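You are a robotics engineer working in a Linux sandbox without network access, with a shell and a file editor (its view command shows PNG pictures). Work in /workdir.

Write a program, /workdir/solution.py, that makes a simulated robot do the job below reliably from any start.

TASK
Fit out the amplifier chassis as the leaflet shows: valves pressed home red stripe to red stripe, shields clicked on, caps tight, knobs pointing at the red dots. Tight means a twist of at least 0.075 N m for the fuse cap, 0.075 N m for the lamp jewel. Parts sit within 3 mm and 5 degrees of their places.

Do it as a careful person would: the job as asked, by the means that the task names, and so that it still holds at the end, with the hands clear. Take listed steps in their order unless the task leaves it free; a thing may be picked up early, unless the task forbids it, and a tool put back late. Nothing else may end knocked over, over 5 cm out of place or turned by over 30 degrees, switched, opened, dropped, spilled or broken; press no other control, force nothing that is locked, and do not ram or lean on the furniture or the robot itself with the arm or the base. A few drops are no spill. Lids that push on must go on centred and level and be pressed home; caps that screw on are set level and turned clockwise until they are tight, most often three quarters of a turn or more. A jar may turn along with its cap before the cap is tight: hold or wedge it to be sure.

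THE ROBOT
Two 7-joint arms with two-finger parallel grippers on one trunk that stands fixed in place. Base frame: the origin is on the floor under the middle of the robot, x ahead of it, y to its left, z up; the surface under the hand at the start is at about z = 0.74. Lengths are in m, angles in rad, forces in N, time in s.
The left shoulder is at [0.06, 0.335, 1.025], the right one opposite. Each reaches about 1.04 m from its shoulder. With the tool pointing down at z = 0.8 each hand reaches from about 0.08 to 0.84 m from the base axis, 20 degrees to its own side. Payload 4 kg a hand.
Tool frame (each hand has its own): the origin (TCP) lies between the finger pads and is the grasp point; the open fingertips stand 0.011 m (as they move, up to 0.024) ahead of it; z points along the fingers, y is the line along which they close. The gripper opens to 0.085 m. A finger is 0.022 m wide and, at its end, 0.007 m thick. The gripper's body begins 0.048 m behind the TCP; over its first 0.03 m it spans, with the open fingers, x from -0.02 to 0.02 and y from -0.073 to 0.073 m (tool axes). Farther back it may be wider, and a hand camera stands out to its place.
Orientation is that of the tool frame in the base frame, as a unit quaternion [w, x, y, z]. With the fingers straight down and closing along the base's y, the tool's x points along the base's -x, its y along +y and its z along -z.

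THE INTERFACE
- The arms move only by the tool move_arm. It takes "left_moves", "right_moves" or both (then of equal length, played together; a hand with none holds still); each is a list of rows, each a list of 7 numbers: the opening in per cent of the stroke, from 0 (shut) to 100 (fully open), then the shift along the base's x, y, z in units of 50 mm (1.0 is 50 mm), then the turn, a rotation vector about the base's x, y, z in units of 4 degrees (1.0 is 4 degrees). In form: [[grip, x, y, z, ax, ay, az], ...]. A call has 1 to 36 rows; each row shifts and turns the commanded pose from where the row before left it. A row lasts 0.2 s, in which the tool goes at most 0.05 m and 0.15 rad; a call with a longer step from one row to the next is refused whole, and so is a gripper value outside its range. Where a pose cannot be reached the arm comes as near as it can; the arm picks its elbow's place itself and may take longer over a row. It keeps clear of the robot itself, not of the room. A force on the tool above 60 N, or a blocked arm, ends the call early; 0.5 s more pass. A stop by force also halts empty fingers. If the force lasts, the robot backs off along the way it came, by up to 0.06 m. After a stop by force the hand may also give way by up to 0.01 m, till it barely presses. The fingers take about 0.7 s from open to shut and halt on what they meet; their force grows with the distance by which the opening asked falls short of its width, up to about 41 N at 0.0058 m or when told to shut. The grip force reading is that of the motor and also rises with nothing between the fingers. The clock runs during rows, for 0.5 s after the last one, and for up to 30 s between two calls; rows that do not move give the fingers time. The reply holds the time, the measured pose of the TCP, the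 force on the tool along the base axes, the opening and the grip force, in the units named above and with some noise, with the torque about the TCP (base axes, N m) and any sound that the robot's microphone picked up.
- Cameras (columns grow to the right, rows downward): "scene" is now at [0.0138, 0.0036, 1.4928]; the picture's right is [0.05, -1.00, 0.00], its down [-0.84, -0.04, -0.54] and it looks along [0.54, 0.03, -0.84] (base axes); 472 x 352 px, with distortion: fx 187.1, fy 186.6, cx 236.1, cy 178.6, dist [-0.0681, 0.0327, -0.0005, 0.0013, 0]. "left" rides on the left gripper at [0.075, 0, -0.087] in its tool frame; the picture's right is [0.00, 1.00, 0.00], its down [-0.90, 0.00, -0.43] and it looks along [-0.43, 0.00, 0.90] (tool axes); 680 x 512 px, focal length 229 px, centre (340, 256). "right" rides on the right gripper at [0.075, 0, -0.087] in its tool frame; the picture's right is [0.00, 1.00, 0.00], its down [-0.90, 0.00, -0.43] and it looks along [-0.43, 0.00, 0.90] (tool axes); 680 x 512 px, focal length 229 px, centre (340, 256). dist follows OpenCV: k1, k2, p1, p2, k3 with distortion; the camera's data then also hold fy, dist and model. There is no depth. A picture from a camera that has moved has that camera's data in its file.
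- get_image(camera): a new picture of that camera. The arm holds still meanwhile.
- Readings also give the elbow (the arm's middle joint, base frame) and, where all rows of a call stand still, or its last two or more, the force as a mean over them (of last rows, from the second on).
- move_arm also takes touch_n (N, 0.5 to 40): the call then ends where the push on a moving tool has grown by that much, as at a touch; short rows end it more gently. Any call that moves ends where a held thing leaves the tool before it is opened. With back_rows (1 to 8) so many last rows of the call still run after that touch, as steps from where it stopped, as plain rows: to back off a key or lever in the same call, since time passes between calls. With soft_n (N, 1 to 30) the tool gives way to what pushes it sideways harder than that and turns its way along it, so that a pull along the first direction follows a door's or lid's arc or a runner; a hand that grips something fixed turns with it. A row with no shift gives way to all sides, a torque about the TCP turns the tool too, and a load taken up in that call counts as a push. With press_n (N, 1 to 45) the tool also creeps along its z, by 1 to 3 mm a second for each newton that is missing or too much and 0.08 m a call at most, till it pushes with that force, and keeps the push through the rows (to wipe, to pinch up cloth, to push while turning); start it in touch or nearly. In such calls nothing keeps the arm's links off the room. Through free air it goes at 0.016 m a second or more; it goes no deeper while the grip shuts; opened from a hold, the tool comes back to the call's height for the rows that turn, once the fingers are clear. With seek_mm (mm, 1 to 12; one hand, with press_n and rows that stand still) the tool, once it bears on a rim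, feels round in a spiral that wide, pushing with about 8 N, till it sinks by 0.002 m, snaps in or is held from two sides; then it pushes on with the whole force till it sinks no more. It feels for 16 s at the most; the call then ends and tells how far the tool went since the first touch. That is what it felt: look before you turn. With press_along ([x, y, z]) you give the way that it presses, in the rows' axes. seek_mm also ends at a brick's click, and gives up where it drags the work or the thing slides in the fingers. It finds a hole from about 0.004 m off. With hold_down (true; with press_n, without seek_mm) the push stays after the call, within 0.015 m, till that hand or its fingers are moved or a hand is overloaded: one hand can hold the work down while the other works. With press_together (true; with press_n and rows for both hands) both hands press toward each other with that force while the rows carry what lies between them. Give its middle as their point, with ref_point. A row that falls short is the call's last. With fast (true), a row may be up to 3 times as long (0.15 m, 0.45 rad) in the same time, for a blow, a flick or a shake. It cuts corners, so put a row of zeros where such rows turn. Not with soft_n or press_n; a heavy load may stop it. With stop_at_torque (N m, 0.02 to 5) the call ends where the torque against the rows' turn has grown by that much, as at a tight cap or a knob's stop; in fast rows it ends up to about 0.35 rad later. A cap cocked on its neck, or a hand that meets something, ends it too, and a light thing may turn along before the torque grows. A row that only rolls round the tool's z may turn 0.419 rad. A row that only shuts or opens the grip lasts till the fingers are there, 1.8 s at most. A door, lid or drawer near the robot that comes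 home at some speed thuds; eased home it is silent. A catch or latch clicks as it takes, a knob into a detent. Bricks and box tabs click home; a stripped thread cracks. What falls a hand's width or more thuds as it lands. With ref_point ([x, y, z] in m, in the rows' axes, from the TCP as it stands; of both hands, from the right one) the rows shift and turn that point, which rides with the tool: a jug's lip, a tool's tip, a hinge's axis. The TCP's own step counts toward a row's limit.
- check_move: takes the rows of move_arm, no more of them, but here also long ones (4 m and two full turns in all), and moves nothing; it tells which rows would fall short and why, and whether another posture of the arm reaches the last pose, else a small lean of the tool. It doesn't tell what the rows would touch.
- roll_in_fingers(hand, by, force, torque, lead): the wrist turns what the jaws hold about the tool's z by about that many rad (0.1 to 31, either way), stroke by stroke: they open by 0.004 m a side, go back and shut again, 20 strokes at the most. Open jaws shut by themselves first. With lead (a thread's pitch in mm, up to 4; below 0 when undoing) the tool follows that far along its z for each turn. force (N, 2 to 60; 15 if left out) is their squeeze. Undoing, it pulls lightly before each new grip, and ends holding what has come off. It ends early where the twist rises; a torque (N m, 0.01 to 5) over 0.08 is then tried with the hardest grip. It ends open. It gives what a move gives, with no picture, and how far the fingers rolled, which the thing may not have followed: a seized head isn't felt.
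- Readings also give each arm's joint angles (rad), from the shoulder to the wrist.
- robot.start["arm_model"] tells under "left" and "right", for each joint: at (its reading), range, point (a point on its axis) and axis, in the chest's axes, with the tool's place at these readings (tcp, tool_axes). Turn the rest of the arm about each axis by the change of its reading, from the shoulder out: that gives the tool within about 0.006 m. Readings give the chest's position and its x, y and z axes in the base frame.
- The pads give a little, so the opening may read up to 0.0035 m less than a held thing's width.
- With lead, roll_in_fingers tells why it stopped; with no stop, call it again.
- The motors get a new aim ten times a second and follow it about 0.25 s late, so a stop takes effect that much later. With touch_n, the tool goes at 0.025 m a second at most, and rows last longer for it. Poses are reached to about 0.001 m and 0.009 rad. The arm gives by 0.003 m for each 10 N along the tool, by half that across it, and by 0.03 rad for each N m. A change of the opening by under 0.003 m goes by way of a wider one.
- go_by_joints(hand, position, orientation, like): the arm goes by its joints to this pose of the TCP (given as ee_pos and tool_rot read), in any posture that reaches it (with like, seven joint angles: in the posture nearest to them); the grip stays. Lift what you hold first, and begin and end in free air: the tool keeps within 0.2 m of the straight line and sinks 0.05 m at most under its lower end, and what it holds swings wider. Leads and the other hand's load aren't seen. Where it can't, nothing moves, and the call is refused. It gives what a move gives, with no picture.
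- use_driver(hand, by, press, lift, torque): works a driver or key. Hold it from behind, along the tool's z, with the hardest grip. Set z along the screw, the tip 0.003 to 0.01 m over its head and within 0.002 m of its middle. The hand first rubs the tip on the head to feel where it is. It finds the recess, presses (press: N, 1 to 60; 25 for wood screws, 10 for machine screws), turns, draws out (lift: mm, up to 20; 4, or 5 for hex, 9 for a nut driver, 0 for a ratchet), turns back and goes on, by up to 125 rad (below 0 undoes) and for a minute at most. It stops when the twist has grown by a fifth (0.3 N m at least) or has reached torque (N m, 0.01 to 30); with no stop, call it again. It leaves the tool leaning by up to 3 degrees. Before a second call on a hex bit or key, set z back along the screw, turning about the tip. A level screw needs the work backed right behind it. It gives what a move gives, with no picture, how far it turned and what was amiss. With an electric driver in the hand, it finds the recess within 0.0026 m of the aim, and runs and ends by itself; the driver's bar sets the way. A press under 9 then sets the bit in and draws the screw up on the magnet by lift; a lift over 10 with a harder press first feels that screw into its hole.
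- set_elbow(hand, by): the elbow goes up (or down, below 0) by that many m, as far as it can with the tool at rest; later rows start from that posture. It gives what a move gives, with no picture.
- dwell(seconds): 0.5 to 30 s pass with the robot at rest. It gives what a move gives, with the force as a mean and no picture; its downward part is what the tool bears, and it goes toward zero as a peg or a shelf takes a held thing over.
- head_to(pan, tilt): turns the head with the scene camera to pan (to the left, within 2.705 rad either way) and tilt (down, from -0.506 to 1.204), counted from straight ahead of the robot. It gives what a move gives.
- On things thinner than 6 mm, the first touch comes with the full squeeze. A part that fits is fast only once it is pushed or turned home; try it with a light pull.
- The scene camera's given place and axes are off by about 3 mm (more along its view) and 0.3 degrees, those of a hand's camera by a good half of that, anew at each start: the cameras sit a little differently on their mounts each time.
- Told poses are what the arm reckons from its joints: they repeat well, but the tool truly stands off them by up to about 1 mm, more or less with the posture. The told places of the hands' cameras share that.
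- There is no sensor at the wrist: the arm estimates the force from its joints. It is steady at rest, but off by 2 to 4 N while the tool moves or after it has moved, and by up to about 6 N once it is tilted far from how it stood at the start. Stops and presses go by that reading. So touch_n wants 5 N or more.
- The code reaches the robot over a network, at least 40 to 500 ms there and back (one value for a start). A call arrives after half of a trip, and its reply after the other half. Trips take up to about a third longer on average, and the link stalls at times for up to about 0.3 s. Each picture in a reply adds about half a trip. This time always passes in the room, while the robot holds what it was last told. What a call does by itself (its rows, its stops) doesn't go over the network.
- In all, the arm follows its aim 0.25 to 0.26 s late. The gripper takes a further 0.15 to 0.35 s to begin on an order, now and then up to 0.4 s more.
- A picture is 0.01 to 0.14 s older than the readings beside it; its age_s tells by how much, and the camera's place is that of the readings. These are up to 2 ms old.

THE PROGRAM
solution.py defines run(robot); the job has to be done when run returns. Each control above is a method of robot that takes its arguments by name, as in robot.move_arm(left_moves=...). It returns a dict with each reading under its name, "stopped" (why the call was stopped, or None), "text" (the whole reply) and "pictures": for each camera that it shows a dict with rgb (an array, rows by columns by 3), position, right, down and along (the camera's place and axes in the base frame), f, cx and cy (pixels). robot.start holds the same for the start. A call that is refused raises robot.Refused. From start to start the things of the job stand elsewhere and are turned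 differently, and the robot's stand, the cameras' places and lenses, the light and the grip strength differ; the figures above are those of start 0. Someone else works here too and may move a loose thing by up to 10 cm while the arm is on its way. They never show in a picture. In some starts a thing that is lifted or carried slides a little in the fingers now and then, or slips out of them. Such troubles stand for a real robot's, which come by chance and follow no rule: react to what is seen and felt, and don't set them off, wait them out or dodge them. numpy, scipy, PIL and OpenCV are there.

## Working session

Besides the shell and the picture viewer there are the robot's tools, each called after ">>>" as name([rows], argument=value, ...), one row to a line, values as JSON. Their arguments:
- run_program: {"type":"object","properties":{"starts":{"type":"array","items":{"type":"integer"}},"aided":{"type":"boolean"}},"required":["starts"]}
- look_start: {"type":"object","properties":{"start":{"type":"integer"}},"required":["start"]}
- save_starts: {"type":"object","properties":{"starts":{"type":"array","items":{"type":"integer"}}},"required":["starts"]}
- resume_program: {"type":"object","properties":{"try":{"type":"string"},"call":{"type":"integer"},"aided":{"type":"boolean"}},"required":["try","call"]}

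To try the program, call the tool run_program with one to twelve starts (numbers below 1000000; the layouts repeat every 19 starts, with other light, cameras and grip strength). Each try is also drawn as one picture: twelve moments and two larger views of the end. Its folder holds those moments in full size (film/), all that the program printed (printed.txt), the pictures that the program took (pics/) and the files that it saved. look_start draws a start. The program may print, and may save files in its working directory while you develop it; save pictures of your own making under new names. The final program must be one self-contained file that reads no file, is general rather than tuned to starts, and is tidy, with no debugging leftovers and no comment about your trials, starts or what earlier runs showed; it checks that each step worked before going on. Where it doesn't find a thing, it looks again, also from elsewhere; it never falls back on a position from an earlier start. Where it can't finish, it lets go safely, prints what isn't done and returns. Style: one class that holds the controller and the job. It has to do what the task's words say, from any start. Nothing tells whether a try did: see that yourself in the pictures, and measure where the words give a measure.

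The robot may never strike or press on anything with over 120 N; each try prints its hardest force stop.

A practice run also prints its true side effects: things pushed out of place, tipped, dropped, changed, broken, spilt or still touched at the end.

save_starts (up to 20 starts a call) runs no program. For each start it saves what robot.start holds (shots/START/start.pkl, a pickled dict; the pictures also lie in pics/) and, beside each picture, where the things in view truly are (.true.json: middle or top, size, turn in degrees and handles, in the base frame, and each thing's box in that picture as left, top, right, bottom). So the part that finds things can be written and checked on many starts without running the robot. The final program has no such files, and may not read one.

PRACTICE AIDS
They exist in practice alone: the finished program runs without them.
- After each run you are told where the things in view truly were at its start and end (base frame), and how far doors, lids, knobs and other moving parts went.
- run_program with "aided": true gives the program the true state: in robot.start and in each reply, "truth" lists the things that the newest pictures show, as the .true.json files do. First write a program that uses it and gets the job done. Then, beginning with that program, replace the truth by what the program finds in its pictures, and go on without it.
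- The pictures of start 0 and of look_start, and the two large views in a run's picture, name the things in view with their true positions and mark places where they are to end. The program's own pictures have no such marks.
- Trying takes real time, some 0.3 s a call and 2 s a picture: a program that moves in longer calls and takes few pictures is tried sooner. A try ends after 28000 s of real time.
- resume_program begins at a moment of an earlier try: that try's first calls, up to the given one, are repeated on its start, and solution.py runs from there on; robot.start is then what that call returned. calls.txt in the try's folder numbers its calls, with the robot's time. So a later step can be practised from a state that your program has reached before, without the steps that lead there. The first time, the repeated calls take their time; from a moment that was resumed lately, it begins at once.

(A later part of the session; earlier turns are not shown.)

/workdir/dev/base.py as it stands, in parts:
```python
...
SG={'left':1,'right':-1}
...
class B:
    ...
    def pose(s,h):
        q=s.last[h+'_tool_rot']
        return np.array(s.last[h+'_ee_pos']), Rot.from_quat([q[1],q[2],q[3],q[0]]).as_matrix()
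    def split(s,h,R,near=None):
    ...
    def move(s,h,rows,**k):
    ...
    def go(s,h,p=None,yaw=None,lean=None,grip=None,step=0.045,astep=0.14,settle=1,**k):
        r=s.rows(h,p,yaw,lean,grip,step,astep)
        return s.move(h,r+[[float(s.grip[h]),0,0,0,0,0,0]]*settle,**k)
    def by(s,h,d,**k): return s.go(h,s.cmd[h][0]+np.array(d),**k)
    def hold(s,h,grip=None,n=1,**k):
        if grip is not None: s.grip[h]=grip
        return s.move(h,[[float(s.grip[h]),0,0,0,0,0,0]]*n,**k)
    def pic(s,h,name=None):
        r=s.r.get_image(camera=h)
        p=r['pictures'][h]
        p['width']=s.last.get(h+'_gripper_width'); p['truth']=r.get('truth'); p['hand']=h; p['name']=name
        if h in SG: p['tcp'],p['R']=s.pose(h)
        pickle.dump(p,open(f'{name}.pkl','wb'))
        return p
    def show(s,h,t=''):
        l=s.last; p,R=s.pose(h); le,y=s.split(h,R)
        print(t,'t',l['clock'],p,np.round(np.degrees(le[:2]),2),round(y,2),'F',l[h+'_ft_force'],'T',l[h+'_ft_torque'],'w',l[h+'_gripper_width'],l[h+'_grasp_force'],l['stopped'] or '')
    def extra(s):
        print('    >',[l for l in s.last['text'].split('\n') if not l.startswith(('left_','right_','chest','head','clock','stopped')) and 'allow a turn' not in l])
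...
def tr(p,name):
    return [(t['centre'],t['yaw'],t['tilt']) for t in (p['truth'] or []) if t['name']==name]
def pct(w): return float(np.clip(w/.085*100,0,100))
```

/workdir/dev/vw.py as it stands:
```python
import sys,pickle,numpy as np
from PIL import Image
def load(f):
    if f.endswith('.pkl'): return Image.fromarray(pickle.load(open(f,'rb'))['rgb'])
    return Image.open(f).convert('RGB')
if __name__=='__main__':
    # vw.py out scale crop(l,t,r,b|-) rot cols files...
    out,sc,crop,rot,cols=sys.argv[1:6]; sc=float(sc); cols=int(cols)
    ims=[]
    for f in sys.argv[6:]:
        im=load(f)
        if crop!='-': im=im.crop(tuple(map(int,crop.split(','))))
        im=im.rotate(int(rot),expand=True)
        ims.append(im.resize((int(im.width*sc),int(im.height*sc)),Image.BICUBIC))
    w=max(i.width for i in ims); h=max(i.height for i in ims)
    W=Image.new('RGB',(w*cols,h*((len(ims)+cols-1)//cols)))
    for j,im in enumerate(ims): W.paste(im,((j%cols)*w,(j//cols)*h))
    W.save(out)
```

>>> resume_program(try="runs/009_start0", call=185, aided=true)

```text
start 0: the program ran to its end; ended at 621 s after 208 calls; force stops 0; side effects: none; picture: runs/011_start0/film.png
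truly, at the start (base frame, m): fuse middle [0.36, 0.288, 0.76], turned -96.0 degrees; pilot bulb middle [0.331, 0.006, 0.753], turned -172.0 degrees; fuse cap middle [0.329, -0.244, 0.749], turned -155.0 degrees; lamp jewel middle [0.387, -0.133, 0.751], turned 12.0 degrees; small valve middle [0.471, 0.223, 0.782], turned -131.0 degrees; small valve middle [0.419, 0.281, 0.782], turned -36.0 degrees; small valve middle [0.413, 0.23, 0.782], turned -76.0 degrees; valve shield middle [0.728, -0.268, 0.773], turned -94.0 degrees; valve shield middle [0.617, -0.303, 0.773], turned 28.0 degrees; valve shield middle [0.612, -0.249, 0.773], turned 105.0 degrees; power valve middle [0.65, 0.306, 0.781], turned -165.0 degrees; power valve middle [0.528, 0.217, 0.787], turned -151.0 degrees; rectifier valve middle [0.476, 0.275, 0.794], turned -71.0 degrees; amplifier knob middle [0.489, -0.204, 0.748], turned -55.0 degrees; amplifier knob middle [0.534, -0.195, 0.748], turned -132.0 degrees; amplifier knob middle [0.422, -0.249, 0.748], turned -169.0 degrees
truly, at the end (base frame, m): fuse cap middle [0.457, -0.122, 0.824], turned 86.0 degrees; lamp jewel middle [0.457, -0.072, 0.818], turned 52.0 degrees; small valve middle [0.557, 0.139, 0.807], turned -68.0 degrees; small valve middle [0.516, 0.08, 0.83], turned -84.0 degrees; small valve middle [0.515, 0.035, 0.83], turned -100.0 degrees; valve shield middle [0.515, 0.125, 0.83], turned -156.0 degrees; valve shield middle [0.515, 0.08, 0.83], turned -43.0 degrees; valve shield middle [0.515, 0.035, 0.83], turned 33.0 degrees; power valve middle [0.515, -0.018, 0.838], turned -88.0 degrees; power valve middle [0.515, -0.068, 0.838], turned -100.0 degrees; rectifier valve middle [0.516, -0.122, 0.845], turned -91.0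 degrees; amplifier knob middle [0.457, 0.118, 0.808], turned -90.0 degrees; amplifier knob middle [0.457, 0.072, 0.807], turned -83.0 degrees; amplifier knob middle [0.457, 0.026, 0.808], turned -74.0 degrees; amplifier chassis middle [0.52, 0.0, 0.799], turned -90.0 degrees; valve block middle [0.443, 0.252, 0.75], turned -97.0 degrees
5 [0.4571 0.0717 0.8424] [0.24 0.1 ] -81.81 F [-1.3, 0.1, 0.0] T [0.1, -0.21, -0.2] w 0.0208 19.4 
[0.4568 0.0719 0.7965] 0.028000000000000025
     truth [([0.457, 0.072, 0.823], -82.0, 0)]
touch t 582.6 [0.4571 0.0718 0.8293] [ 0.35 -0.3 ] -81.89 F [-1.5, 1.2, -1.8] T [-0.06, -0.21, -0.18] w 0.0208 19.2 stopped in row 10 (right hand): the force on the tool changed by as much as was asked; the commanded pose now lies on the row's line, as far along as the tool got
    > []
     truth [([0.457, 0.072, 0.81], -82.0, 0)]
press10 t 584.7 [0.4574 0.0723 0.8283] [ 0.23 -0.96] -82.13 F [-5.6, -3.7, 12.4] T [0.16, -0.6, -0.3] w 0.0208 20.1 
    > []
     truth [([0.458, 0.072, 0.809], -82.0, 1)]
press18 t 586.8 [0.4571 0.0721 0.8273] [ 0.42 -1.43] -82.3 F [-8.0, -4.7, 19.1] T [-0.11, -0.73, -0.39] w 0.0208 20.0 
    > []
     truth [([0.458, 0.072, 0.808], -83.0, 2)]
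press28 t 588.9 [0.4564 0.0719 0.826 ] [ 0.53 -1.83] -82.3 F [-11.6, -8.3, 26.3] T [0.02, -1.03, -0.37] w 0.0208 19.4 
    > ['heard: snap']
     truth [([0.457, 0.072, 0.807], -83.0, 1)]
open t 591.3 [0.4572 0.072  0.8264] [ 0.55 -2.16] -82.46 F [-0.4, 1.9, 0.7] T [-0.19, 0.0, -0.15] w 0.0293 0.0 
    > []
     truth [([0.457, 0.072, 0.807], -83.0, 0)]
at t 601.2 [ 0.3985 -0.1755  0.7681] [ 0.06 -0.34] -159.96 F [-0.7, 0.8, -0.4] T [-0.25, -0.15, -0.05] w 0.0312 0.1 
grip t 603.3 [ 0.3986 -0.1753  0.7684] [ 0.06 -0.34] -159.96 F [-0.4, 1.4, -0.7] T [-0.33, -0.11, -0.06] w 0.0208 19.4 
lift t 605.1 [ 0.399  -0.1749  0.7989] [0. 0.] -159.96 F [-1.2, 0.4, -1.7] T [-0.06, -0.18, -0.02] w 0.0208 19.6 
    > []
hover t 612.1 [0.4556 0.0253 0.8419] [-0.32 -0.06] -250.3 F [-1.2, 1.1, -1.4] T [-0.13, -0.24, -0.16] w 0.0208 18.9 
[0.4568 0.0259 0.7965] 0.028000000000000025
     truth [([0.456, 0.024, 0.822], -70.0, 0)]
touch t 614.4 [0.4556 0.0251 0.8366] [-0.32 -0.06] -250.21 F [-2.0, -0.6, 0.2] T [0.09, -0.24, -0.2] w 0.0208 18.7 stopped in row 6 (right hand): the force on the tool changed by as much as was asked; the commanded pose now lies on the row's line, as far along as the tool got
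    > []
     truth [([0.456, 0.024, 0.817], -70.0, 0)]
press10 t 616.5 [0.4557 0.0263 0.8284] [ 0.34 -1.5 ] -250.37 F [-3.9, -0.3, 9.0] T [0.27, -0.83, -0.23] w 0.0208 19.1 
    > ['heard: snap']
     truth [([0.456, 0.026, 0.808], -70.0, 2)]
open t 618.8 [0.452  0.0248 0.8269] [ 0.41 -1.41] -250.62 F [-7.9, -1.4, -1.4] T [0.08, -0.57, -0.3] w 0.0283 0.0 
    > ['heard: pop']
     truth [([0.457, 0.026, 0.808], -74.0, 0)]
```

```bash
cd /workdir; grep -v "> \[\]" runs/011_start0/printed.txt | sed 's/stopped in row.*/STOP/; s/ T \[[^]]*\]//' | tr '\n' ' ' | sed 's/      truth/ /g; s/\(at t\|hover\|touch\|press[0-9]*\|open\) /\n&/g' | cut -c1-230 | head -75; python3 dev/vw.py v/a.png 1.6 190,60,490,360 0 4 runs/011_start0/pv-71_{1,4}.pkl runs/011_start0/pv-151_{1,4}.pkl runs/011_start0/sh0.035_{0,1,4}.pkl runs/011_start0/sh0.125_4.pkl runs/011_start0/kn0.118_{0,1,4,7}.pkl
```

```text
at t 337.1 [0.4759 0.2742 0.836 ] [0.09 0.13] 19.11 F [-1.9, -1.5, 1.2] w 0.0475 0.0  grip t 339.6 [0.4759 0.2743 0.8365] [0.11 0.02] 19.11 F [-1.4, -1.8, 1.1] w 0.0352 15.8  lift t 341.3 [0.476  0.2749 0.8665] [0.11 0.02] 19.11 F
hover t 347.5 [ 0.5149 -0.122   0.9061] [ 0.11 -0.23] 0.11 F [-0.8, -1.5, 0.2] w 0.0352 15.3  [ 0.5144 -0.122   0.8118] 0.08999999999999997  [([0.514, -0.122, 0.864], -91.0, 0)] 
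touch t 350.7 [ 0.5145 -0.1221  0.8938] [ 0.11 -0.34] 0.0 F [-0.8, -1.9, 1.0] w 0.0352 15.4 STOP  [([0.514, -0.122, 0.851], -91.0, 0)] 
press12 t 352.8 [ 0.5151 -0.1223  0.8924] [ 0.23 -0.34] 0.11 F [-1.6, -0.5, 10.7] w 0.0352 15.4   [([0.515, -0.122, 0.85], -91.0, 0)] 
press22 t 354.9 [ 0.5165 -0.1231  0.8873] [-0.23 -0.69] 0.11 F [-2.8, 0.4, 19.4] w 0.0352 15.8      > ['heard: snap']  [([0.516, -0.123, 0.845], -91.0, 2)] 
open t 357.2 [ 0.5163 -0.123   0.8873] [-0.23 -0.8 ] 0.11 F [-1.6, -2.4, 0.9] w 0.0444 0.1   [([0.516, -0.123, 0.845], -91.0, 1)] 
at t 366.8 [0.5275 0.2169 0.8216] [0. 0.] 28.96 F [-1.4, -1.5, 1.4] w 0.0437 0.0  grip t 369.9 [0.5284 0.2173 0.8217] [-0.11 -0.03] 28.96 F [-0.6, -1.8, 0.9] w 0.0283 4.1  lift t 371.6 [0.5279 0.2169 0.8513] [-0.11 -0.03] 28.96 F 
hover t 377.6 [ 0.5143 -0.0681  0.8913] [ 0.   -0.16] 90.08 F [-1.9, -1.0, -0.4] w 0.0283 5.1  [ 0.5144 -0.068   0.8118] 0.07599999999999996  [([0.514, -0.07, 0.857], -90.0, 0)] 
touch t 380.0 [ 0.5147 -0.0684  0.8861] [ 0.16 -0.16] 90.0 F [-2.0, -2.1, 1.2] w 0.0283 4.6 STOP  [([0.515, -0.07, 0.852], -90.0, 1)] 
press12 t 382.2 [ 0.5151 -0.0691  0.8779] [-0.16 -0.32] 90.0 F [-3.1, -1.0, 8.8] w 0.0283 5.4   [([0.515, -0.07, 0.844], -90.0, 3)] 
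press22 t 384.8 [ 0.5149 -0.0693  0.8622] [-0.41 -0.41] 90.0 F [-2.3, -1.9, 11.5] w 0.0288 8.2   [([0.515, -0.068, 0.842], -98.0, 1)] 
press32 t 386.9 [ 0.5152 -0.0698  0.8521] [-0.49 -0.16] 90.0 F [-6.5, 2.8, 28.0] w 0.0288 10.7      > ['heard: snap']  [([0.515, -0.068, 0.838], -101.0, 0)] 
open t 389.3 [ 0.5159 -0.0699  0.8515] [-0.41 -0.24] 89.84 F [-2.0, -1.0, 0.5] w 0.0396 0.1   [([0.515, -0.068, 0.838], -101.0, 0)] 
at t 400.1 [0.6497 0.3058 0.8164] [0.11 0.01] 14.82 F [-1.5, -1.7, 0.7] w 0.0437 0.1  grip t 403.9 [0.6498 0.3058 0.8169] [0. 0.] 14.82 F [-1.6, -1.6, 1.8] w 0.0283 4.5  lift t 405.7 [0.6492 0.3057 0.8459] [0. 0.] 14.82 F [-1.1, -
hover t 412.3 [ 0.5139 -0.0186  0.8915] [-0.11  0.4 ] 97.7 F [-0.8, -1.1, 1.1] w 0.0283 4.5  [ 0.5144 -0.018   0.8118] 0.07599999999999996  [([0.514, -0.019, 0.856], -82.0, 0)] 
touch t 415.4 [ 0.5148 -0.0188  0.8798] [-0.18  0.31] 97.7 F [-1.3, -0.8, 1.1] w 0.0283 5.3 STOP  [([0.515, -0.019, 0.844], -82.0, 1)] 
press12 t 417.4 [ 0.5158 -0.0203  0.8769] [-0.41  0.05] 97.7 F [-2.3, -1.9, 8.0] w 0.0283 5.6   [([0.515, -0.02, 0.844], -82.0, 3)] 
press22 t 419.6 [ 0.5155 -0.0199  0.8614] [-0.41  0.05] 97.7 F [-1.3, -0.9, 9.5] w 0.0288 7.3   [([0.515, -0.019, 0.842], -88.0, 1)] 
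press32 t 421.7 [ 0.5156 -0.0196  0.8527] [-0.49 -0.03] 97.7 F [-7.4, 4.3, 29.6] w 0.0288 6.8      > ['heard: snap']  [([0.515, -0.018, 0.838], -88.0, 0)] 
open t 424.4 [ 0.5155 -0.0196  0.8532] [-0.49 -0.03] 97.7 F [-1.0, -1.3, 1.1] w 0.0389 0.0   [([0.515, -0.018, 0.838], -88.0, 0)] 
at t 438.7 [ 0.6122 -0.2488  0.8066] [-0.02 -0.23] -10.33 F [-0.4, 0.5, -1.3] w 0.0379 0.1  grip t 440.6 [ 0.6121 -0.2487  0.8069] [ 0.09 -0.24] -9.76 F [-0.3, 0.2, -0.8] w 0.0276 23.0  lift t 442.4 [ 0.6125 -0.249   0.8369] [ 0.0
hover t 448.6 [0.5146 0.0345 0.9333] [-0.06 -0.25] -79.86 F [0.6, 0.5, -0.4] w 0.0276 22.7  [0.5148 0.0349 0.7965] 0.06700000000000006  [([0.515, 0.035, 0.9], 35.0, 0)] 
touch t 453.7 [0.5152 0.0343 0.863 ] [-0.07 -0.09] -79.86 F [-0.9, 1.3, 0.2] w 0.0276 23.0 STOP     > ['heard: snap']  [([0.515, 0.035, 0.83], 35.0, 0)] 
press10 t 455.8 [0.5152 0.0343 0.863 ] [ 0.01 -0.16] -79.77 F [-3.2, -1.0, 9.9] w 0.0276 22.8   [([0.515, 0.035, 0.83], 35.0, 0)] 
press18 t 457.9 [0.5152 0.0343 0.8629] [ 0.01 -0.16] -79.77 F [-5.2, -3.6, 17.5] w 0.0276 22.7   [([0.515, 0.035, 0.83], 34.0, 0)] 
press28 t 460.5 [0.5147 0.0358 0.8511] [ 0.01 -0.16] -79.7 F [-5.3, -2.9, 15.9] w 0.0276 22.3   [([0.515, 0.035, 0.83], 33.0, 0)] 
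open t 462.6 [0.5146 0.036  0.8511] [ 0.01 -0.16] -79.7 F [-0.3, 0.6, -0.7] w 0.036 0.1   [([0.515, 0.035, 0.83], 33.0, 0)] 
at t 472.6 [ 0.6167 -0.3029  0.8073] [-0.11  0.01] -10.21 F [-0.5, 0.7, -0.8] w 0.0379 0.2  grip t 474.5 [ 0.6167 -0.303   0.8074] [-0.11  0.01] -10.21 F [-1.2, 0.5, -0.9] w 0.0281 19.1  lift t 476.3 [ 0.6164 -0.303   0.8375] [-0.
hover t 484.1 [0.5143 0.0799 0.9329] [-0.07 -0.09] -80.34 F [-0.9, 0.8, -0.9] w 0.0281 19.1  [0.5148 0.0799 0.7965] 0.06700000000000006  [([0.514, 0.08, 0.899], -42.0, 0)] 
touch t 489.4 [0.5149 0.0798 0.8637] [ 0.09 -0.07] -80.34 F [-0.9, 0.4, 0.0] w 0.0281 19.1 STOP     > ['heard: snap']  [([0.515, 0.08, 0.83], -42.0, 0)] 
press10 t 491.5 [0.5149 0.0798 0.8636] [ 0.09 -0.07] -80.34 F [-4.0, -2.6, 10.7] w 0.0281 19.5   [([0.515, 0.08, 0.83], -42.0, 0)] 
press18 t 493.6 [0.5149 0.0799 0.8634] [ 0.09 -0.07] -80.34 F [-6.0, -3.9, 17.9] w 0.0281 19.0   [([0.515, 0.08, 0.83], -42.0, 0)] 
press28 t 495.7 [0.5149 0.0821 0.8494] [ 0.5  -0.12] -80.18 F [-5.5, -0.2, 18.5] w 0.0276 19.7   [([0.515, 0.08, 0.83], -43.0, 0)] 
open t 498.0 [0.5148 0.0821 0.849 ] [ 0.34 -0.13] -80.34 F [0.2, 3.5, 0.1] w 0.0367 0.1   [([0.515, 0.08, 0.83], -43.0, 0)] 
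at t 507.9 [ 0.7277 -0.2684  0.8067] [0.12 0.1 ] -10.1 F [-1.5, 0.1, -2.3] w 0.0384 0.1  grip t 510.0 [ 0.7282 -0.2684  0.8071] [0.12 0.1 ] -10.1 F [-1.5, 1.8, -1.6] w 0.0281 23.5  lift t 511.7 [ 0.7287 -0.2682  0.8373] [ 0.11 -0.
hover t 518.5 [0.5152 0.1251 0.9338] [ 0.18 -0.15] -80.02 F [-0.9, 0.4, -1.0] w 0.0281 23.4  [0.5148 0.1249 0.7965] 0.06700000000000006  [([0.515, 0.125, 0.9], -164.0, 0)] 
touch t 523.8 [0.515  0.1247 0.8634] [ 0.09 -0.07] -80.02 F [-0.5, 0.4, 1.2] w 0.0281 23.5 STOP     > ['heard: snap']  [([0.515, 0.125, 0.83], -164.0, 0)] 
press10 t 526.0 [0.5151 0.1247 0.8633] [ 0.18 -0.15] -80.18 F [-2.0, -3.1, 10.3] w 0.0281 23.7   [([0.515, 0.125, 0.83], -164.0, 0)] 
press18 t 528.1 [0.5151 0.1247 0.8632] [ 0.26 -0.22] -80.18 F [-4.7, -5.9, 17.3] w 0.0281 24.1   [([0.515, 0.125, 0.83], -164.0, 0)] 
press28 t 530.2 [0.5147 0.1269 0.8448] [ 0.44 -0.37] -80.18 F [-4.0, 1.1, 13.3] w 0.0276 22.4   [([0.515, 0.125, 0.83], -157.0, 0)] 
open t 532.5 [0.5147 0.1269 0.8443] [ 0.44 -0.37] -80.18 F [-2.9, 1.7, -0.2] w 0.0355 0.0   [([0.515, 0.125, 0.83], -156.0, 0)] 
at t 542.2 [ 0.4888 -0.2037  0.7683] [-0.15  0.21] -54.77 F [-3.0, 1.2, 0.1] w 0.0316 0.0  grip t 544.1 [ 0.4886 -0.2037  0.7682] [-0.1   0.05] -54.77 F [-3.5, 1.2, 1.3] w 0.0208 20.0  lift t 545.8 [ 0.4895 -0.2038  0.798 ] [-0.1 
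hover t 552.2 [0.4571 0.118  0.8412] [0.16 0.16] -89.84 F [-1.1, 0.7, 0.3] w 0.0208 19.6  [0.4568 0.1179 0.7965] 0.028000000000000025  [([0.457, 0.117, 0.822], -90.0, 0)] 
touch t 554.5 [0.4571 0.1182 0.8343] [0.16 0.16] -89.84 F [-1.8, 1.4, -0.7] w 0.0208 19.3 STOP     > ['heard: pop']  [([0.457, 0.118, 0.815], -90.0, 0)] 
press10 t 556.6 [0.4564 0.1189 0.8301] [ 0.57 -1.05] -89.84 F [-3.8, -2.9, 8.6] w 0.0208 19.4      > ['heard: snap']  [([0.457, 0.118, 0.811], -90.0, 1)] 
open t 559.2 [0.4548 0.1189 0.8298] [ 0.65 -1.13] -89.84 F [-5.0, 1.0, -0.5] w 0.0288 0.0      > ['heard: pop']  [([0.457, 0.118, 0.808], -90.0, 0)] 
at t 569.1 [ 0.4217 -0.2494  0.7682] [ 0.03 -0.34] -168.75 F [0.4, 1.4, -1.0] w 0.0312 0.0  grip t 571.0 [ 0.4216 -0.2495  0.768 ] [ 0.02 -0.23] -168.75 F [0.5, 0.6, -0.8] w 0.0208 19.4  lift t 572.8 [ 0.4218 -0.2497  0.7978] [ 0.
hover t 579.5 [0.4571 0.0717 0.8424] [0.24 0.1 ] -81.81 F [-1.3, 0.1, 0.0] w 0.0208 19.4  [0.4568 0.0719 0.7965] 0.028000000000000025  [([0.457, 0.072, 0.823], -82.0, 0)] 
touch t 582.6 [0.4571 0.0718 0.8293] [ 0.35 -0.3 ] -81.89 F [-1.5, 1.2, -1.8] w 0.0208 19.2 STOP  [([0.457, 0.072, 0.81], -82.0, 0)] 
press10 t 584.7 [0.4574 0.0723 0.8283] [ 0.23 -0.96] -82.13 F [-5.6, -3.7, 12.4] w 0.0208 20.1   [([0.458, 0.072, 0.809], -82.0, 1)] 
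press18 t 586.8 [0.4571 0.0721 0.8273] [ 0.42 -1.43] -82.3 F [-8.0, -4.7, 19.1] w 0.0208 20.0   [([0.458, 0.072, 0.808], -83.0, 2)] 
press28 t 588.9 [0.4564 0.0719 0.826 ] [ 0.53 -1.83] -82.3 F [-11.6, -8.3, 26.3] w 0.0208 19.4      > ['heard: snap']  [([0.457, 0.072, 0.807], -83.0, 1)] 
open t 591.3 [0.4572 0.072  0.8264] [ 0.55 -2.16] -82.46 F [-0.4, 1.9, 0.7] w 0.0293 0.0   [([0.457, 0.072, 0.807], -83.0, 0)] 
at t 601.2 [ 0.3985 -0.1755  0.7681] [ 0.06 -0.34] -159.96 F [-0.7, 0.8, -0.4] w 0.0312 0.1  grip t 603.3 [ 0.3986 -0.1753  0.7684] [ 0.06 -0.34] -159.96 F [-0.4, 1.4, -0.7] w 0.0208 19.4  lift t 605.1 [ 0.399  -0.1749  0.7989] [0
hover t 612.1 [0.4556 0.0253 0.8419] [-0.32 -0.06] -250.3 F [-1.2, 1.1, -1.4] w 0.0208 18.9  [0.4568 0.0259 0.7965] 0.028000000000000025  [([0.456, 0.024, 0.822], -70.0, 0)] 
touch t 614.4 [0.4556 0.0251 0.8366] [-0.32 -0.06] -250.21 F [-2.0, -0.6, 0.2] w 0.0208 18.7 STOP  [([0.456, 0.024, 0.817], -70.0, 0)] 
press10 t 616.5 [0.4557 0.0263 0.8284] [ 0.34 -1.5 ] -250.37 F [-3.9, -0.3, 9.0] w 0.0208 19.1      > ['heard: snap']  [([0.456, 0.026, 0.808], -70.0, 2)] 
open t 618.8 [0.452  0.0248 0.8269] [ 0.41 -1.41] -250.62 F [-7.9, -1.4, -1.4] w 0.0283 0.0      > ['heard: pop']  [([0.457, 0.026, 0.808], -74.0, 0)] 
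```

View /workdir/v/a.png

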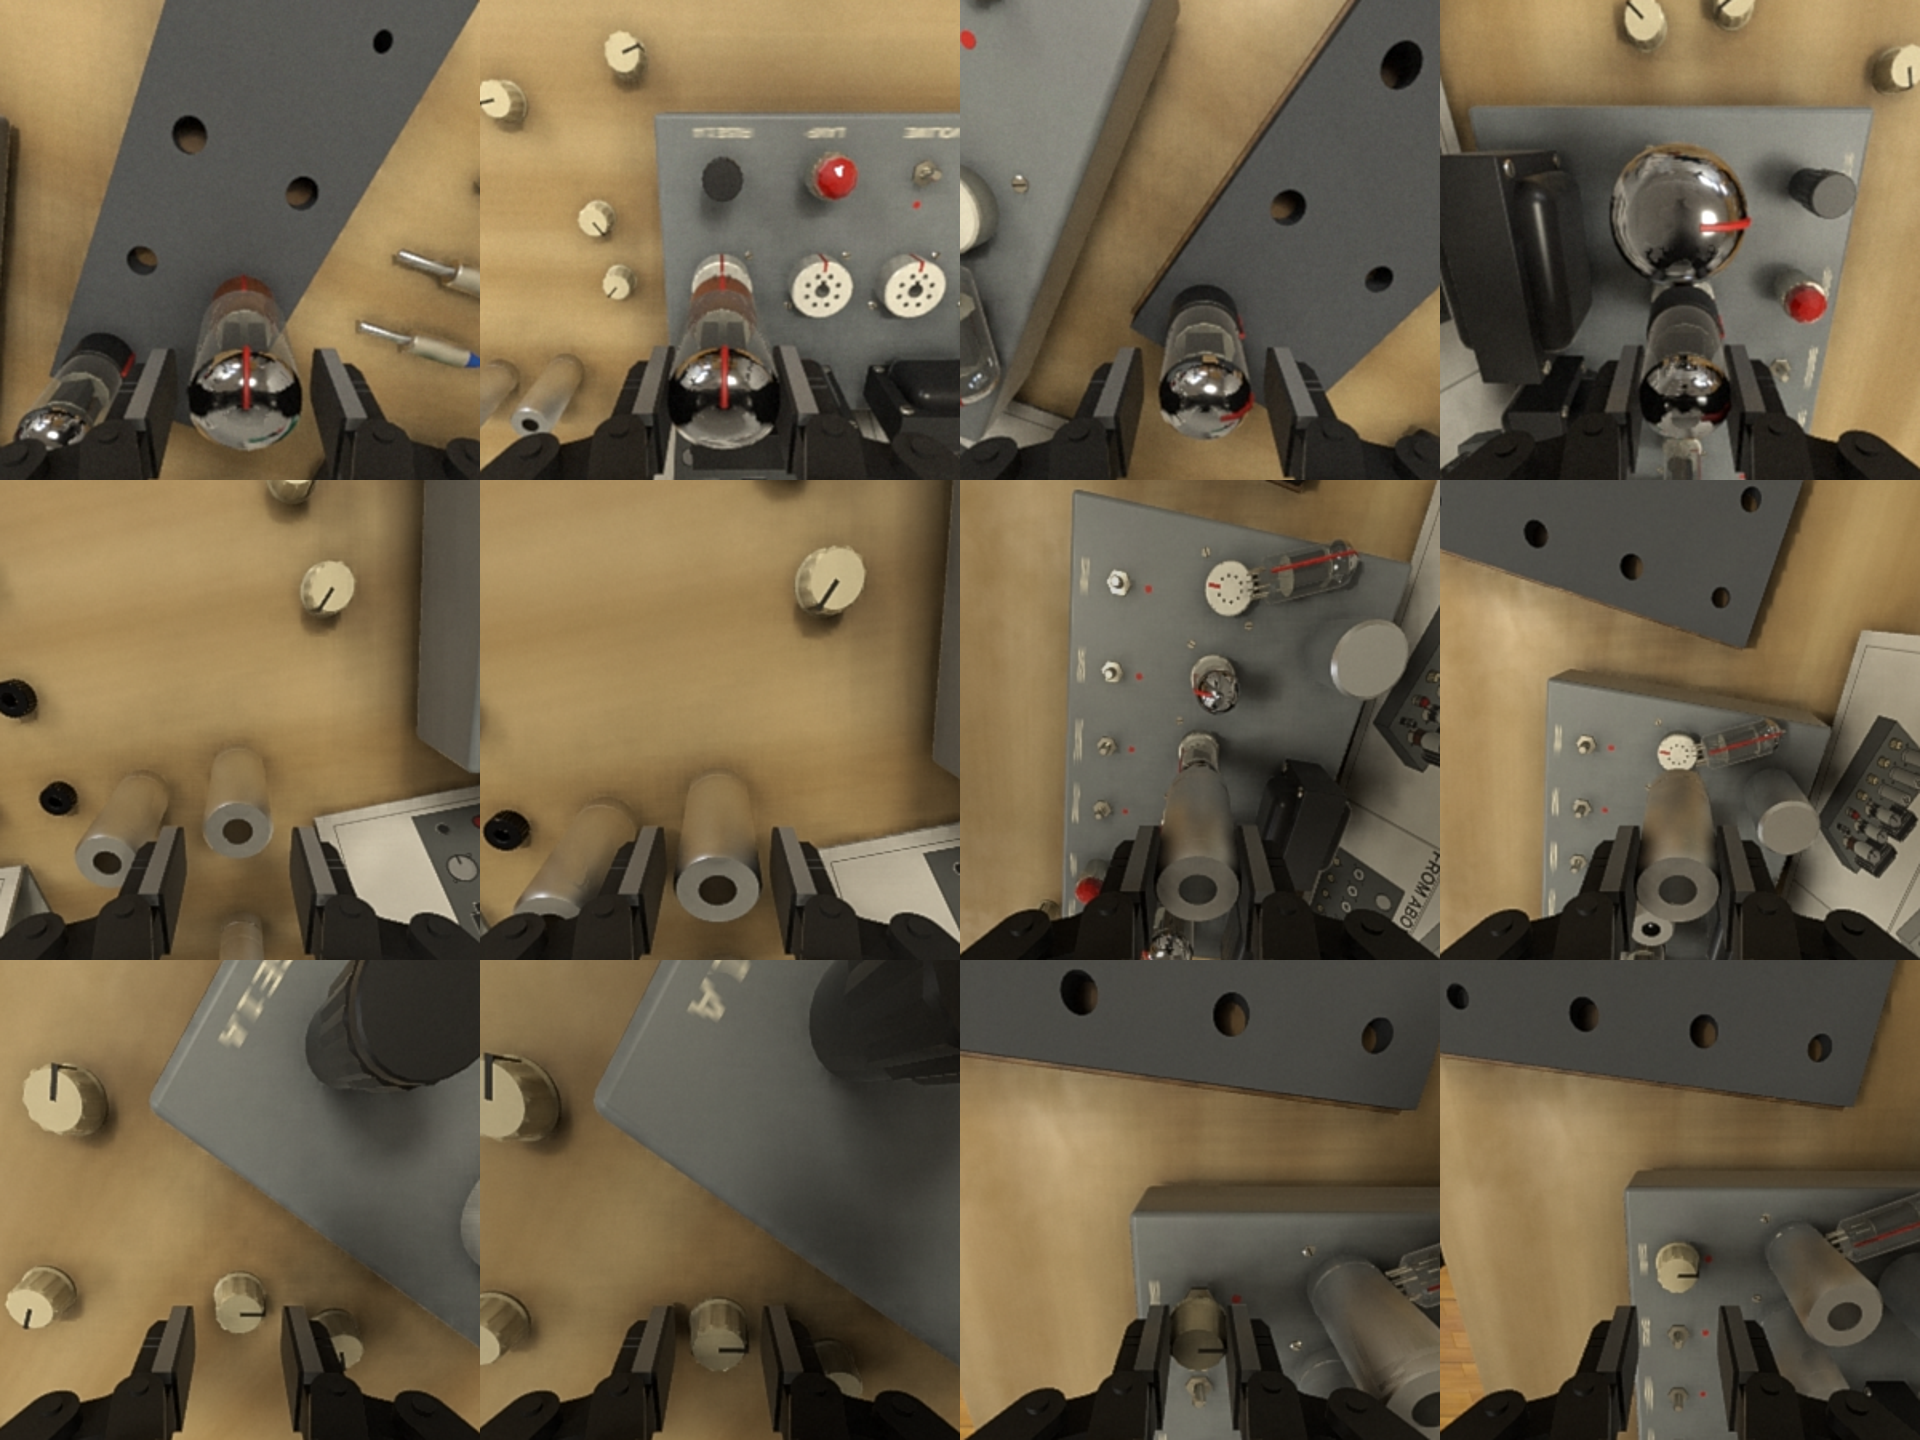

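```bash
cd /workdir; cat > /tmp/t.py <<'E'
import pickle,glob,os
for d in ['009_start0','011_start0']:
  for f in sorted(glob.glob(f'/workdir/runs/{d}/*_[0-9].pkl'),key=os.path.getmtime):
    p=pickle.load(open(f,'rb'))
    print(os.path.basename(f)[:-4],[(t['centre'][1],t['centre'][2],t['yaw'],t['tilt']) for t in p['truth'] if t['name']=='small valve' and t['centre'][1]<.2])
E
python3 /tmp/t.py | uniq -f1; grep -n "hover\|touch\|seek\|open\|heard" runs/009_start0/printed.txt | tail -12 | cut -c1-200; ls runs/011_start0 | grep -v pkl; sed -n 186,195p runs/011_start0/calls.txt
```

```text
sv-76_0 []
sv-76_4 [(0.035, 0.842, -90.0, 0)]
sv-76_5 [(0.035, 0.835, -90.0, 1)]
sv-76_6 [(0.035, 0.83, -90.0, 1)]
sv-36_4 [(0.08, 0.842, -84.0, 0), (0.035, 0.83, -90.0, 1)]
sv-36_5 [(0.08, 0.836, -84.0, 0), (0.035, 0.83, -90.0, 1)]
sv-36_6 [(0.08, 0.83, -84.0, 0), (0.035, 0.83, -90.0, 0)]
sv-131_4 [(0.124, 0.835, -90.0, 4), (0.08, 0.83, -84.0, 0), (0.035, 0.83, -90.0, 0)]
sv-131_5 [(0.124, 0.831, -90.0, 4), (0.08, 0.83, -84.0, 0), (0.035, 0.83, -90.0, 0)]
sv-131_6 [(0.124, 0.831, -88.0, 5), (0.08, 0.83, -84.0, 0), (0.035, 0.83, -90.0, 0)]
sv-131_7 [(0.124, 0.831, -88.0, 4), (0.08, 0.83, -84.0, 0), (0.035, 0.83, -90.0, 0)]
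pv-71_0 [(0.139, 0.81, -64.0, 100), (0.08, 0.83, -84.0, 1), (0.035, 0.83, -100.0, 0)]
sh0.035_6 [(0.139, 0.809, -64.0, 100), (0.08, 0.83, -84.0, 1), (0.035, 0.83, -100.0, 0)]
sh0.125_5 [(0.139, 0.807, -68.0, 90), (0.08, 0.83, -84.0, 1), (0.035, 0.83, -100.0, 0)]
38:open t 264.1 [0.5147 0.0343 0.8586] [ 0.46 -0.23] 0.11 F [-1.1, -0.7, 1.9] T [-0.03, -0.29, 0.04] w 0.0288 0.1 
45:hover t 280.9 [0.5139 0.0799 0.8705] [ 0.01 -0.11] 6.19 F [-1.3, -1.4, 0.2] T [0.01, -0.34, 0.05] w 0.0208 19.5 
47:touch t 283.3 [0.5144 0.0797 0.8641] [ 0.01 -0.23] 6.19 F [-0.2, -1.4, 0.3] T [0.01, -0.29, 0.0] w 0.0208 19.0 stopped in row 6 (left hand): the force on the tool changed by as much as was asked; t
50:seek t 287.4 [0.5142 0.0797 0.8588] [ 0.13 -0.34] 6.19 F [-1.3, -0.9, 0.6] T [0.12, -0.36, 0.01] w 0.0208 19.2 stopped in row 3 (left hand): it sank and bears again, or is held from two sides; the 
51:    > ['the left tool went since the first touch: [-0.0001, -0.0001, -0.0049]', 'heard: snap']
53:open t 289.4 [0.5142 0.0796 0.8588] [ 0.13 -0.34] 6.19 F [-1.1, -1.7, 0.1] T [0.25, -0.36, -0.04] w 0.0288 0.1 
60:hover t 305.7 [0.5141 0.1254 0.8728] [-0.07 -0.15] 41.11 F [-1.5, -0.1, 6.0] T [0.08, -0.31, 0.11] w 0.0208 18.8 
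62:touch t 307.7 [0.5147 0.1254 0.8684] [-0.11 -0.04] 41.11 F [-0.4, -2.9, -3.7] T [0.22, -0.36, 0.06] w 0.0208 18.7 stopped in row 5 (left hand): the force on the tool changed by as much as was asked
63:    > ['heard: snap']
65:seek t 325.4 [0.5143 0.125  0.8672] [-0.13 -0.29] 40.86 F [-0.2, 1.4, 7.6] T [0.17, -0.28, 0.05] w 0.0208 19.0 
66:    > ['the left tool went since the first touch: [-0.0002, -0.0006, -0.0009]']
68:open t 327.6 [0.5143 0.1249 0.8673] [ 0.01 -0.36] 40.6 F [-0.9, -0.9, 1.0] T [0.04, -0.07, -0.01] w 0.0288 0.1 
calls.txt
film
film.png
pics
printed.txt
solution.py
186 332.3 s move_arm
187 334.1 s move_arm
188 335.4 s move_arm
189 335.7 s get_image
190 337.1 s move_arm
191 337.4 s get_image
192 339.6 s move_arm
193 341.3 s move_arm
194 341.6 s get_image
195 343.3 s move_arm
```

View /workdir/runs/011_start0/film.png

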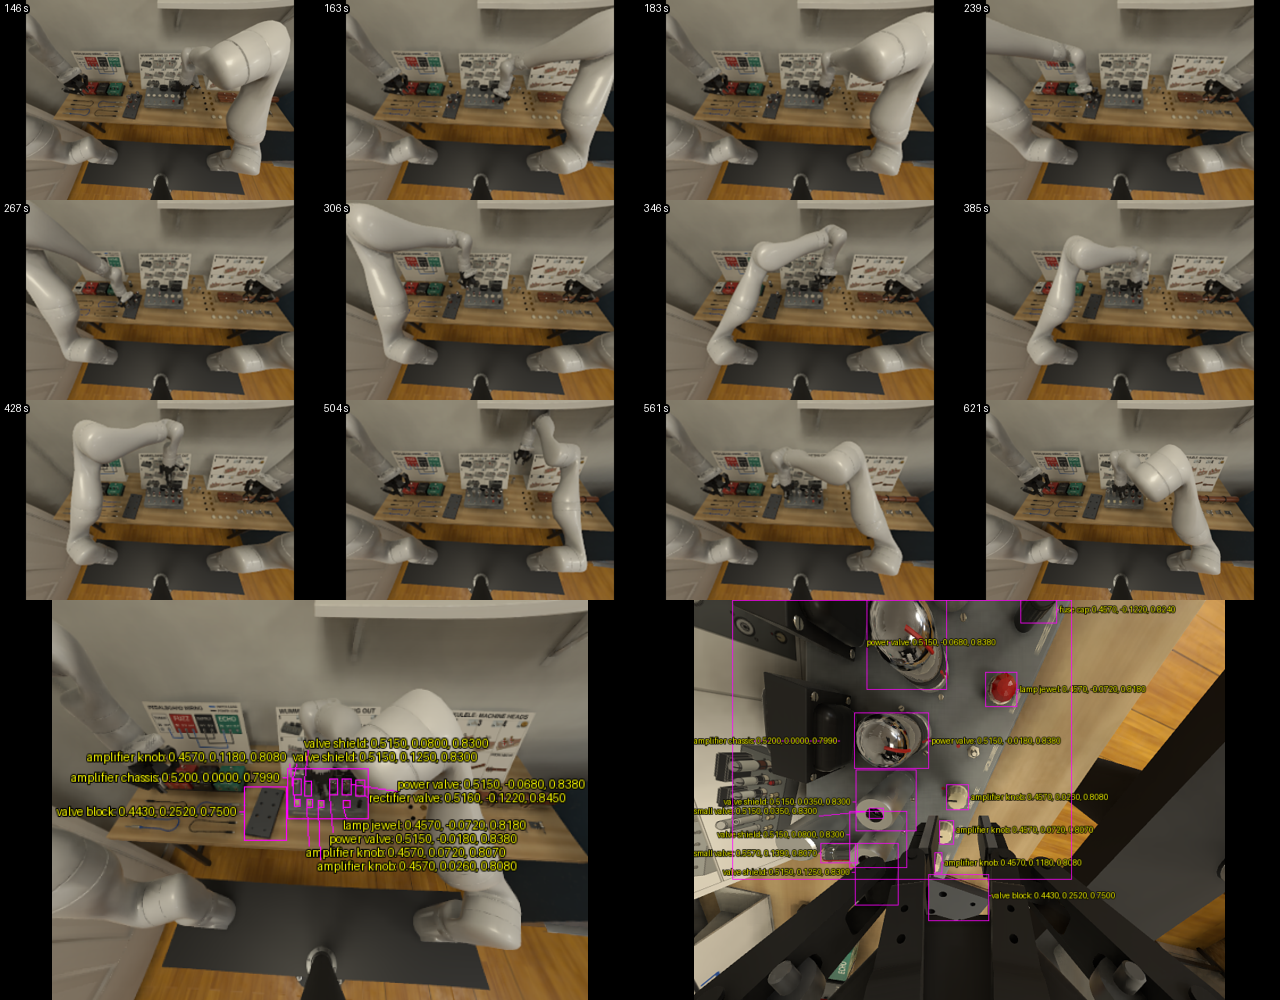

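```bash
cd /workdir; ls runs/011_start0/pics | head -8; ls runs/011_start0/film; python3 dev/vw.py v/a.png 1.2 - 180 2 runs/009_start0/sv-131_7.pkl runs/011_start0/pv-71_0.pkl
```

```text
222_left.json
222_left.png
226_left.json
226_left.png
228_left.json
228_left.png
231_left.json
231_left.png
00_146s.png
01_163s.png
02_183s.png
03_239s.png
04_267s.png
05_306s.png
06_346s.png
07_385s.png
08_428s.png
09_504s.png
10_561s.png
11_621s.png
```

```bash
cd /workdir; cat > dev/e8.py <<'E'
import sys; sys.path.insert(0,'/workdir/dev')
from base import *
def near(p,name,T):
    t=[x for x in tr(p,name) if np.hypot(x[0][0]-T[0],x[0][1]-T[1])<.02]; print('     truth',t)
def run(robot):
    b=B(robot); C=pickle.load(open('/workdir/dev/C0.pk','rb'))
    h='left'; o=C[h][1]; b.grip[h]=pct(.029)
    b.show(h,'start'); print(tr(b.pic(h,'x'),'small valve'))
    b.last=robot.dwell(seconds=.5); b.cmd={k:b.pose(k) for k in SG}; b.show(h,'dwell'); print(tr(b.pic(h,'x'),'small valve'))
    # turn a seated valve
    T=o+(0,.08,0); name='small valve'
    b.go(h,[T[0],T[1],.93],30); b.go(h,[T[0],T[1],.8586],step=.02); b.hold(h,pct(.017),2); b.show(h,'grip'); b.extra()
    for d in (-6,-6,6,6,10,10):
        b.go(h,None,b.split(h,b.cmd[h][1])[1]+d); b.show(h,'turn'); b.extra(); near(b.pic(h,'x'),name,T)
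    b.go(h,None,24); b.show(h,'turn'); b.extra(); near(b.pic(h,'x'),name,T)
    for k in range(4):
        b.by(h,[0,0,.002],settle=3); b.show(h,'pull'); b.extra(); near(b.pic(h,'x'),name,T)
    b.by(h,[0,0,.01]); 
    for err in (40,15):
        b.go(h,[T[0],T[1],.872],24+err); b.go(h,[T[0],T[1],.856],step=.002,touch_n=6); b.show(h,f'touch{err}'); b.extra(); near(b.pic(h,'x'),name,T)
        b.hold(h,n=5,press_n=15); b.show(h,'press'); b.extra(); near(b.pic(h,'x'),name,T)
        b.go(h,[T[0],T[1],.872],step=.005); b.extra()
    b.go(h,[T[0],T[1],.872],24); b.go(h,[T[0],T[1],.856],step=.002,touch_n=6); b.hold(h,n=5,press_n=15); b.show(h,'press'); b.extra(); near(b.pic(h,'x'),name,T)
    b.hold(h,pct(.03),2); b.by(h,[0,0,.08]); b.go(h,[.35,.45,1.05],60)
    h='right'; o=C[h][1]
    for name,xy,yaw,gy,foot,top,d,tgt,err in [('amplifier knob',(.422,-.249),-169,-79,.74,.757,.021,(-.058,.072,0),-40),('amplifier knob',(.534,-.195),-132,-42,.74,.757,.021,(-.058,.026,0),0)]:
        ztip=top-.011; n=f'kn{tgt[1]}_'
        b.go(h,[*b.cmd[h][0][:2],.94]); b.go(h,[*xy,.94],gy,grip=pct(d+.008)); b.go(h,[*xy,top+.034]); b.pic(h,n+'0')
        b.go(h,[*xy,ztip+.024],step=.02); b.pic(h,n+'1'); b.show(h,'at')
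        b.hold(h,pct(d-.004),2); b.show(h,'grip')
        b.by(h,[0,0,.03],step=.01); b.show(h,'lift'); b.extra(); b.pic(h,n+'3')
        L=ztip+.024-foot
        b.go(h,[*xy,.94]); T=o+tgt; py=gy-90-yaw+err
        b.go(h,[T[0],T[1],.94],py); b.go(h,T+[0,0,L+.017]); b.show(h,'hover'); print(T,L); near(b.pic(h,n+'4'),name,T)
        b.go(h,T+[0,0,L-.004],step=.002,touch_n=6); b.show(h,'touch'); b.extra(); near(b.pic(h,n+'5'),name,T)
        for f in (10,16):
            b.move(h,[[b.grip[h],0,0,0,0,0,0]]*5,press_n=f); b.show(h,f'press{f}'); b.extra(); near(b.pic(h,n+'6'),name,T)
        if err:
            for y in (-20,0):
                b.go(h,None,y); b.show(h,'turn'); b.extra(); near(b.pic(h,'x'),name,T)
            b.move(h,[[b.grip[h],0,0,0,0,0,0]]*5,press_n=12); b.show(h,f'press'); b.extra(); near(b.pic(h,n+'6'),name,T)
        b.hold(h,pct(d+.008),2); b.show(h,'open'); b.by(h,[0,0,.06],step=.015); b.extra(); near(b.pic(h,n+'7'),name,T)
    T=o+(-.058,-.122,0); name='fuse cap'
    b.go(h,[T[0],T[1],.9],-60,grip=pct(.027)); b.go(h,[T[0],T[1],.841],step=.02)
    for k in range(4):
        b.last=robot.roll_in_fingers(hand=h,by=12,force=15,torque=.1,lead=1.); b.show(h,'roll'); b.extra(); near(b.pic(h,'x'),name,T)
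        if 'rose' in b.last['text']: break
E
cp dev/e8.py solution.py
```

```text
(no output)
```

>>> resume_program(try="runs/009_start0", call=185, aided=true)

```text
start 0: the program ran to its end; ended at 474 s after 102 calls; force stops 0; side effects: none; picture: runs/012_start0/film.png
truly, at the start (base frame, m): fuse middle [0.36, 0.288, 0.76], turned -96.0 degrees; pilot bulb middle [0.331, 0.006, 0.753], turned -172.0 degrees; fuse cap middle [0.329, -0.244, 0.749], turned -155.0 degrees; lamp jewel middle [0.387, -0.133, 0.751], turned 12.0 degrees; small valve middle [0.471, 0.223, 0.782], turned -131.0 degrees; small valve middle [0.419, 0.281, 0.782], turned -36.0 degrees; small valve middle [0.413, 0.23, 0.782], turned -76.0 degrees; valve shield middle [0.728, -0.268, 0.773], turned -94.0 degrees; valve shield middle [0.617, -0.303, 0.773], turned 28.0 degrees; valve shield middle [0.612, -0.249, 0.773], turned 105.0 degrees; power valve middle [0.65, 0.306, 0.781], turned -165.0 degrees; power valve middle [0.528, 0.217, 0.787], turned -151.0 degrees; rectifier valve middle [0.476, 0.275, 0.794], turned -71.0 degrees; amplifier knob middle [0.489, -0.204, 0.748], turned -55.0 degrees; amplifier knob middle [0.534, -0.195, 0.748], turned -132.0 degrees; amplifier knob middle [0.422, -0.249, 0.748], turned -169.0 degrees
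truly, at the end (base frame, m): fuse cap middle [0.457, -0.122, 0.823], turned -128.0 degrees; lamp jewel middle [0.457, -0.072, 0.818], turned 52.0 degrees; small valve middle [0.551, 0.139, 0.809], turned -64.0 degrees; small valve middle [0.516, 0.08, 0.83], turned -90.0 degrees; small valve middle [0.515, 0.035, 0.83], turned -100.0 degrees; valve shield middle [0.617, -0.303, 0.773], turned 28.0 degrees; valve shield middle [0.612, -0.249, 0.773], turned 105.0 degrees; power valve middle [0.65, 0.306, 0.781], turned -165.0 degrees; power valve middle [0.527, 0.216, 0.787], turned -152.0 degrees; rectifier valve middle [0.475, 0.275, 0.794], turned -72.0 degrees; amplifier knob middle [0.489, -0.204, 0.748], turned -55.0 degrees; amplifier knob middle [0.457, 0.026, 0.807], turned -89.0 degrees; amplifier knob middle [0.457, 0.072, 0.807], turned -111.0 degrees; amplifier knob middle [0.4, -0.175, 0.748], turned 20.0 degrees; amplifier chassis middle [0.52, 0.0, 0.799], turned -90.0 degrees; black thumb nut middle [0.442, -0.35, 0.745], turned -90.0 degrees
[ 0.22 -0.08] -40.13 F [-2.5, -4.0, 14.4] T [-0.03, 0.02, -0.02] w 0.0208 20.0 
    > []
     truth [([0.457, 0.072, 0.807], -130.0, 0)]
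turn t 413.3 [0.4569 0.0719 0.824 ] [-0.13 -0.09] -20.04 F [-5.2, -1.6, 10.4] T [-0.36, -0.22, -0.1] w 0.0204 18.1 
    > []
     truth [([0.457, 0.072, 0.807], -123.0, 0)]
turn t 415.2 [0.4569 0.0719 0.8232] [-0.34 -0.23] -0.0 F [-3.2, -3.5, 9.6] T [0.1, -0.03, -0.18] w 0.0204 16.6 
    > []
     truth [([0.457, 0.072, 0.807], -111.0, 0)]
press t 417.3 [0.4569 0.0719 0.8232] [-0.34 -0.34] 0.11 F [-4.1, -4.5, 11.0] T [0.03, -0.07, -0.15] w 0.0204 16.6 
    > []
     truth [([0.457, 0.072, 0.807], -111.0, 0)]
open t 419.8 [0.4569 0.0719 0.8231] [-0.46 -0.23] 0.11 F [-1.0, 2.6, -1.8] T [-0.39, -0.21, -0.15] w 0.0293 0.0 
    > []
     truth [([0.457, 0.072, 0.807], -111.0, 0)]
at t 429.3 [ 0.5344 -0.1942  0.7738] [ 0.77 -0.54] -41.84 F [-4.4, 2.1, 6.1] T [0.04, -0.33, 0.07] w 0.0293 0.2 
grip t 431.4 [ 0.5362 -0.1932  0.7738] [ 0.63 -0.61] -42.09 F [-2.2, 1.5, 6.1] T [0.07, -0.29, -0.14] w 0.0208 18.8 
lift t 433.2 [ 0.534  -0.1949  0.8002] [ 0.28 -0.23] -42.2 F [-2.2, 1.0, -0.5] T [-0.12, -0.29, -0.17] w 0.0208 18.8 
    > []
hover t 439.3 [0.4567 0.0258 0.8429] [-0.23  0.11] 0.23 F [0.1, 1.6, -0.2] T [-0.09, 0.04, 0.02] w 0.0208 18.2 
[0.4568 0.0259 0.7965] 0.030000000000000027
     truth [([0.456, 0.026, 0.818], -89.0, 1)]
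touch t 442.3 [0.4575 0.026  0.8322] [-0.11  0.11] 0.23 F [-1.6, -0.7, -1.5] T [0.24, -0.21, 0.0] w 0.0208 18.6 stopped in row 9 (right hand): the force on the tool changed by as much as was asked; the commanded pose now lies on the row's line, as far along as the tool got
    > ['heard: snap']
     truth [([0.457, 0.026, 0.807], -89.0, 1)]
press10 t 444.4 [0.4575 0.0261 0.8322] [-0.11  0.11] 0.23 F [-5.1, -3.8, 9.7] T [0.15, -0.14, -0.04] w 0.0208 18.5 
    > []
     truth [([0.457, 0.026, 0.807], -89.0, 1)]
press16 t 446.5 [0.4575 0.026  0.8321] [-0.11 -0.  ] 0.23 F [-5.5, -3.2, 15.8] T [-0.14, 0.01, -0.03] w 0.0208 18.6 
    > []
     truth [([0.457, 0.026, 0.807], -89.0, 1)]
open t 449.4 [0.4575 0.026  0.8321] [-0.    0.11] 0.23 F [-1.0, 0.6, -0.6] T [0.01, -0.13, -0.06] w 0.0288 0.0 
    > []
     truth [([0.457, 0.026, 0.807], -89.0, 0)]
roll t 473.9 [ 0.4568 -0.122   0.8402] [0.32 0.26] -214.44 F [-1.2, 0.3, -1.3] T [-0.11, -0.07, -0.12] w 0.0268 0.1 the twist at the wrist rose to the torque asked for
    > ['fingers rolled: 3.456', 'strokes: 3']
     truth [([0.457, -0.122, 0.823], -128.0, 0)]
```

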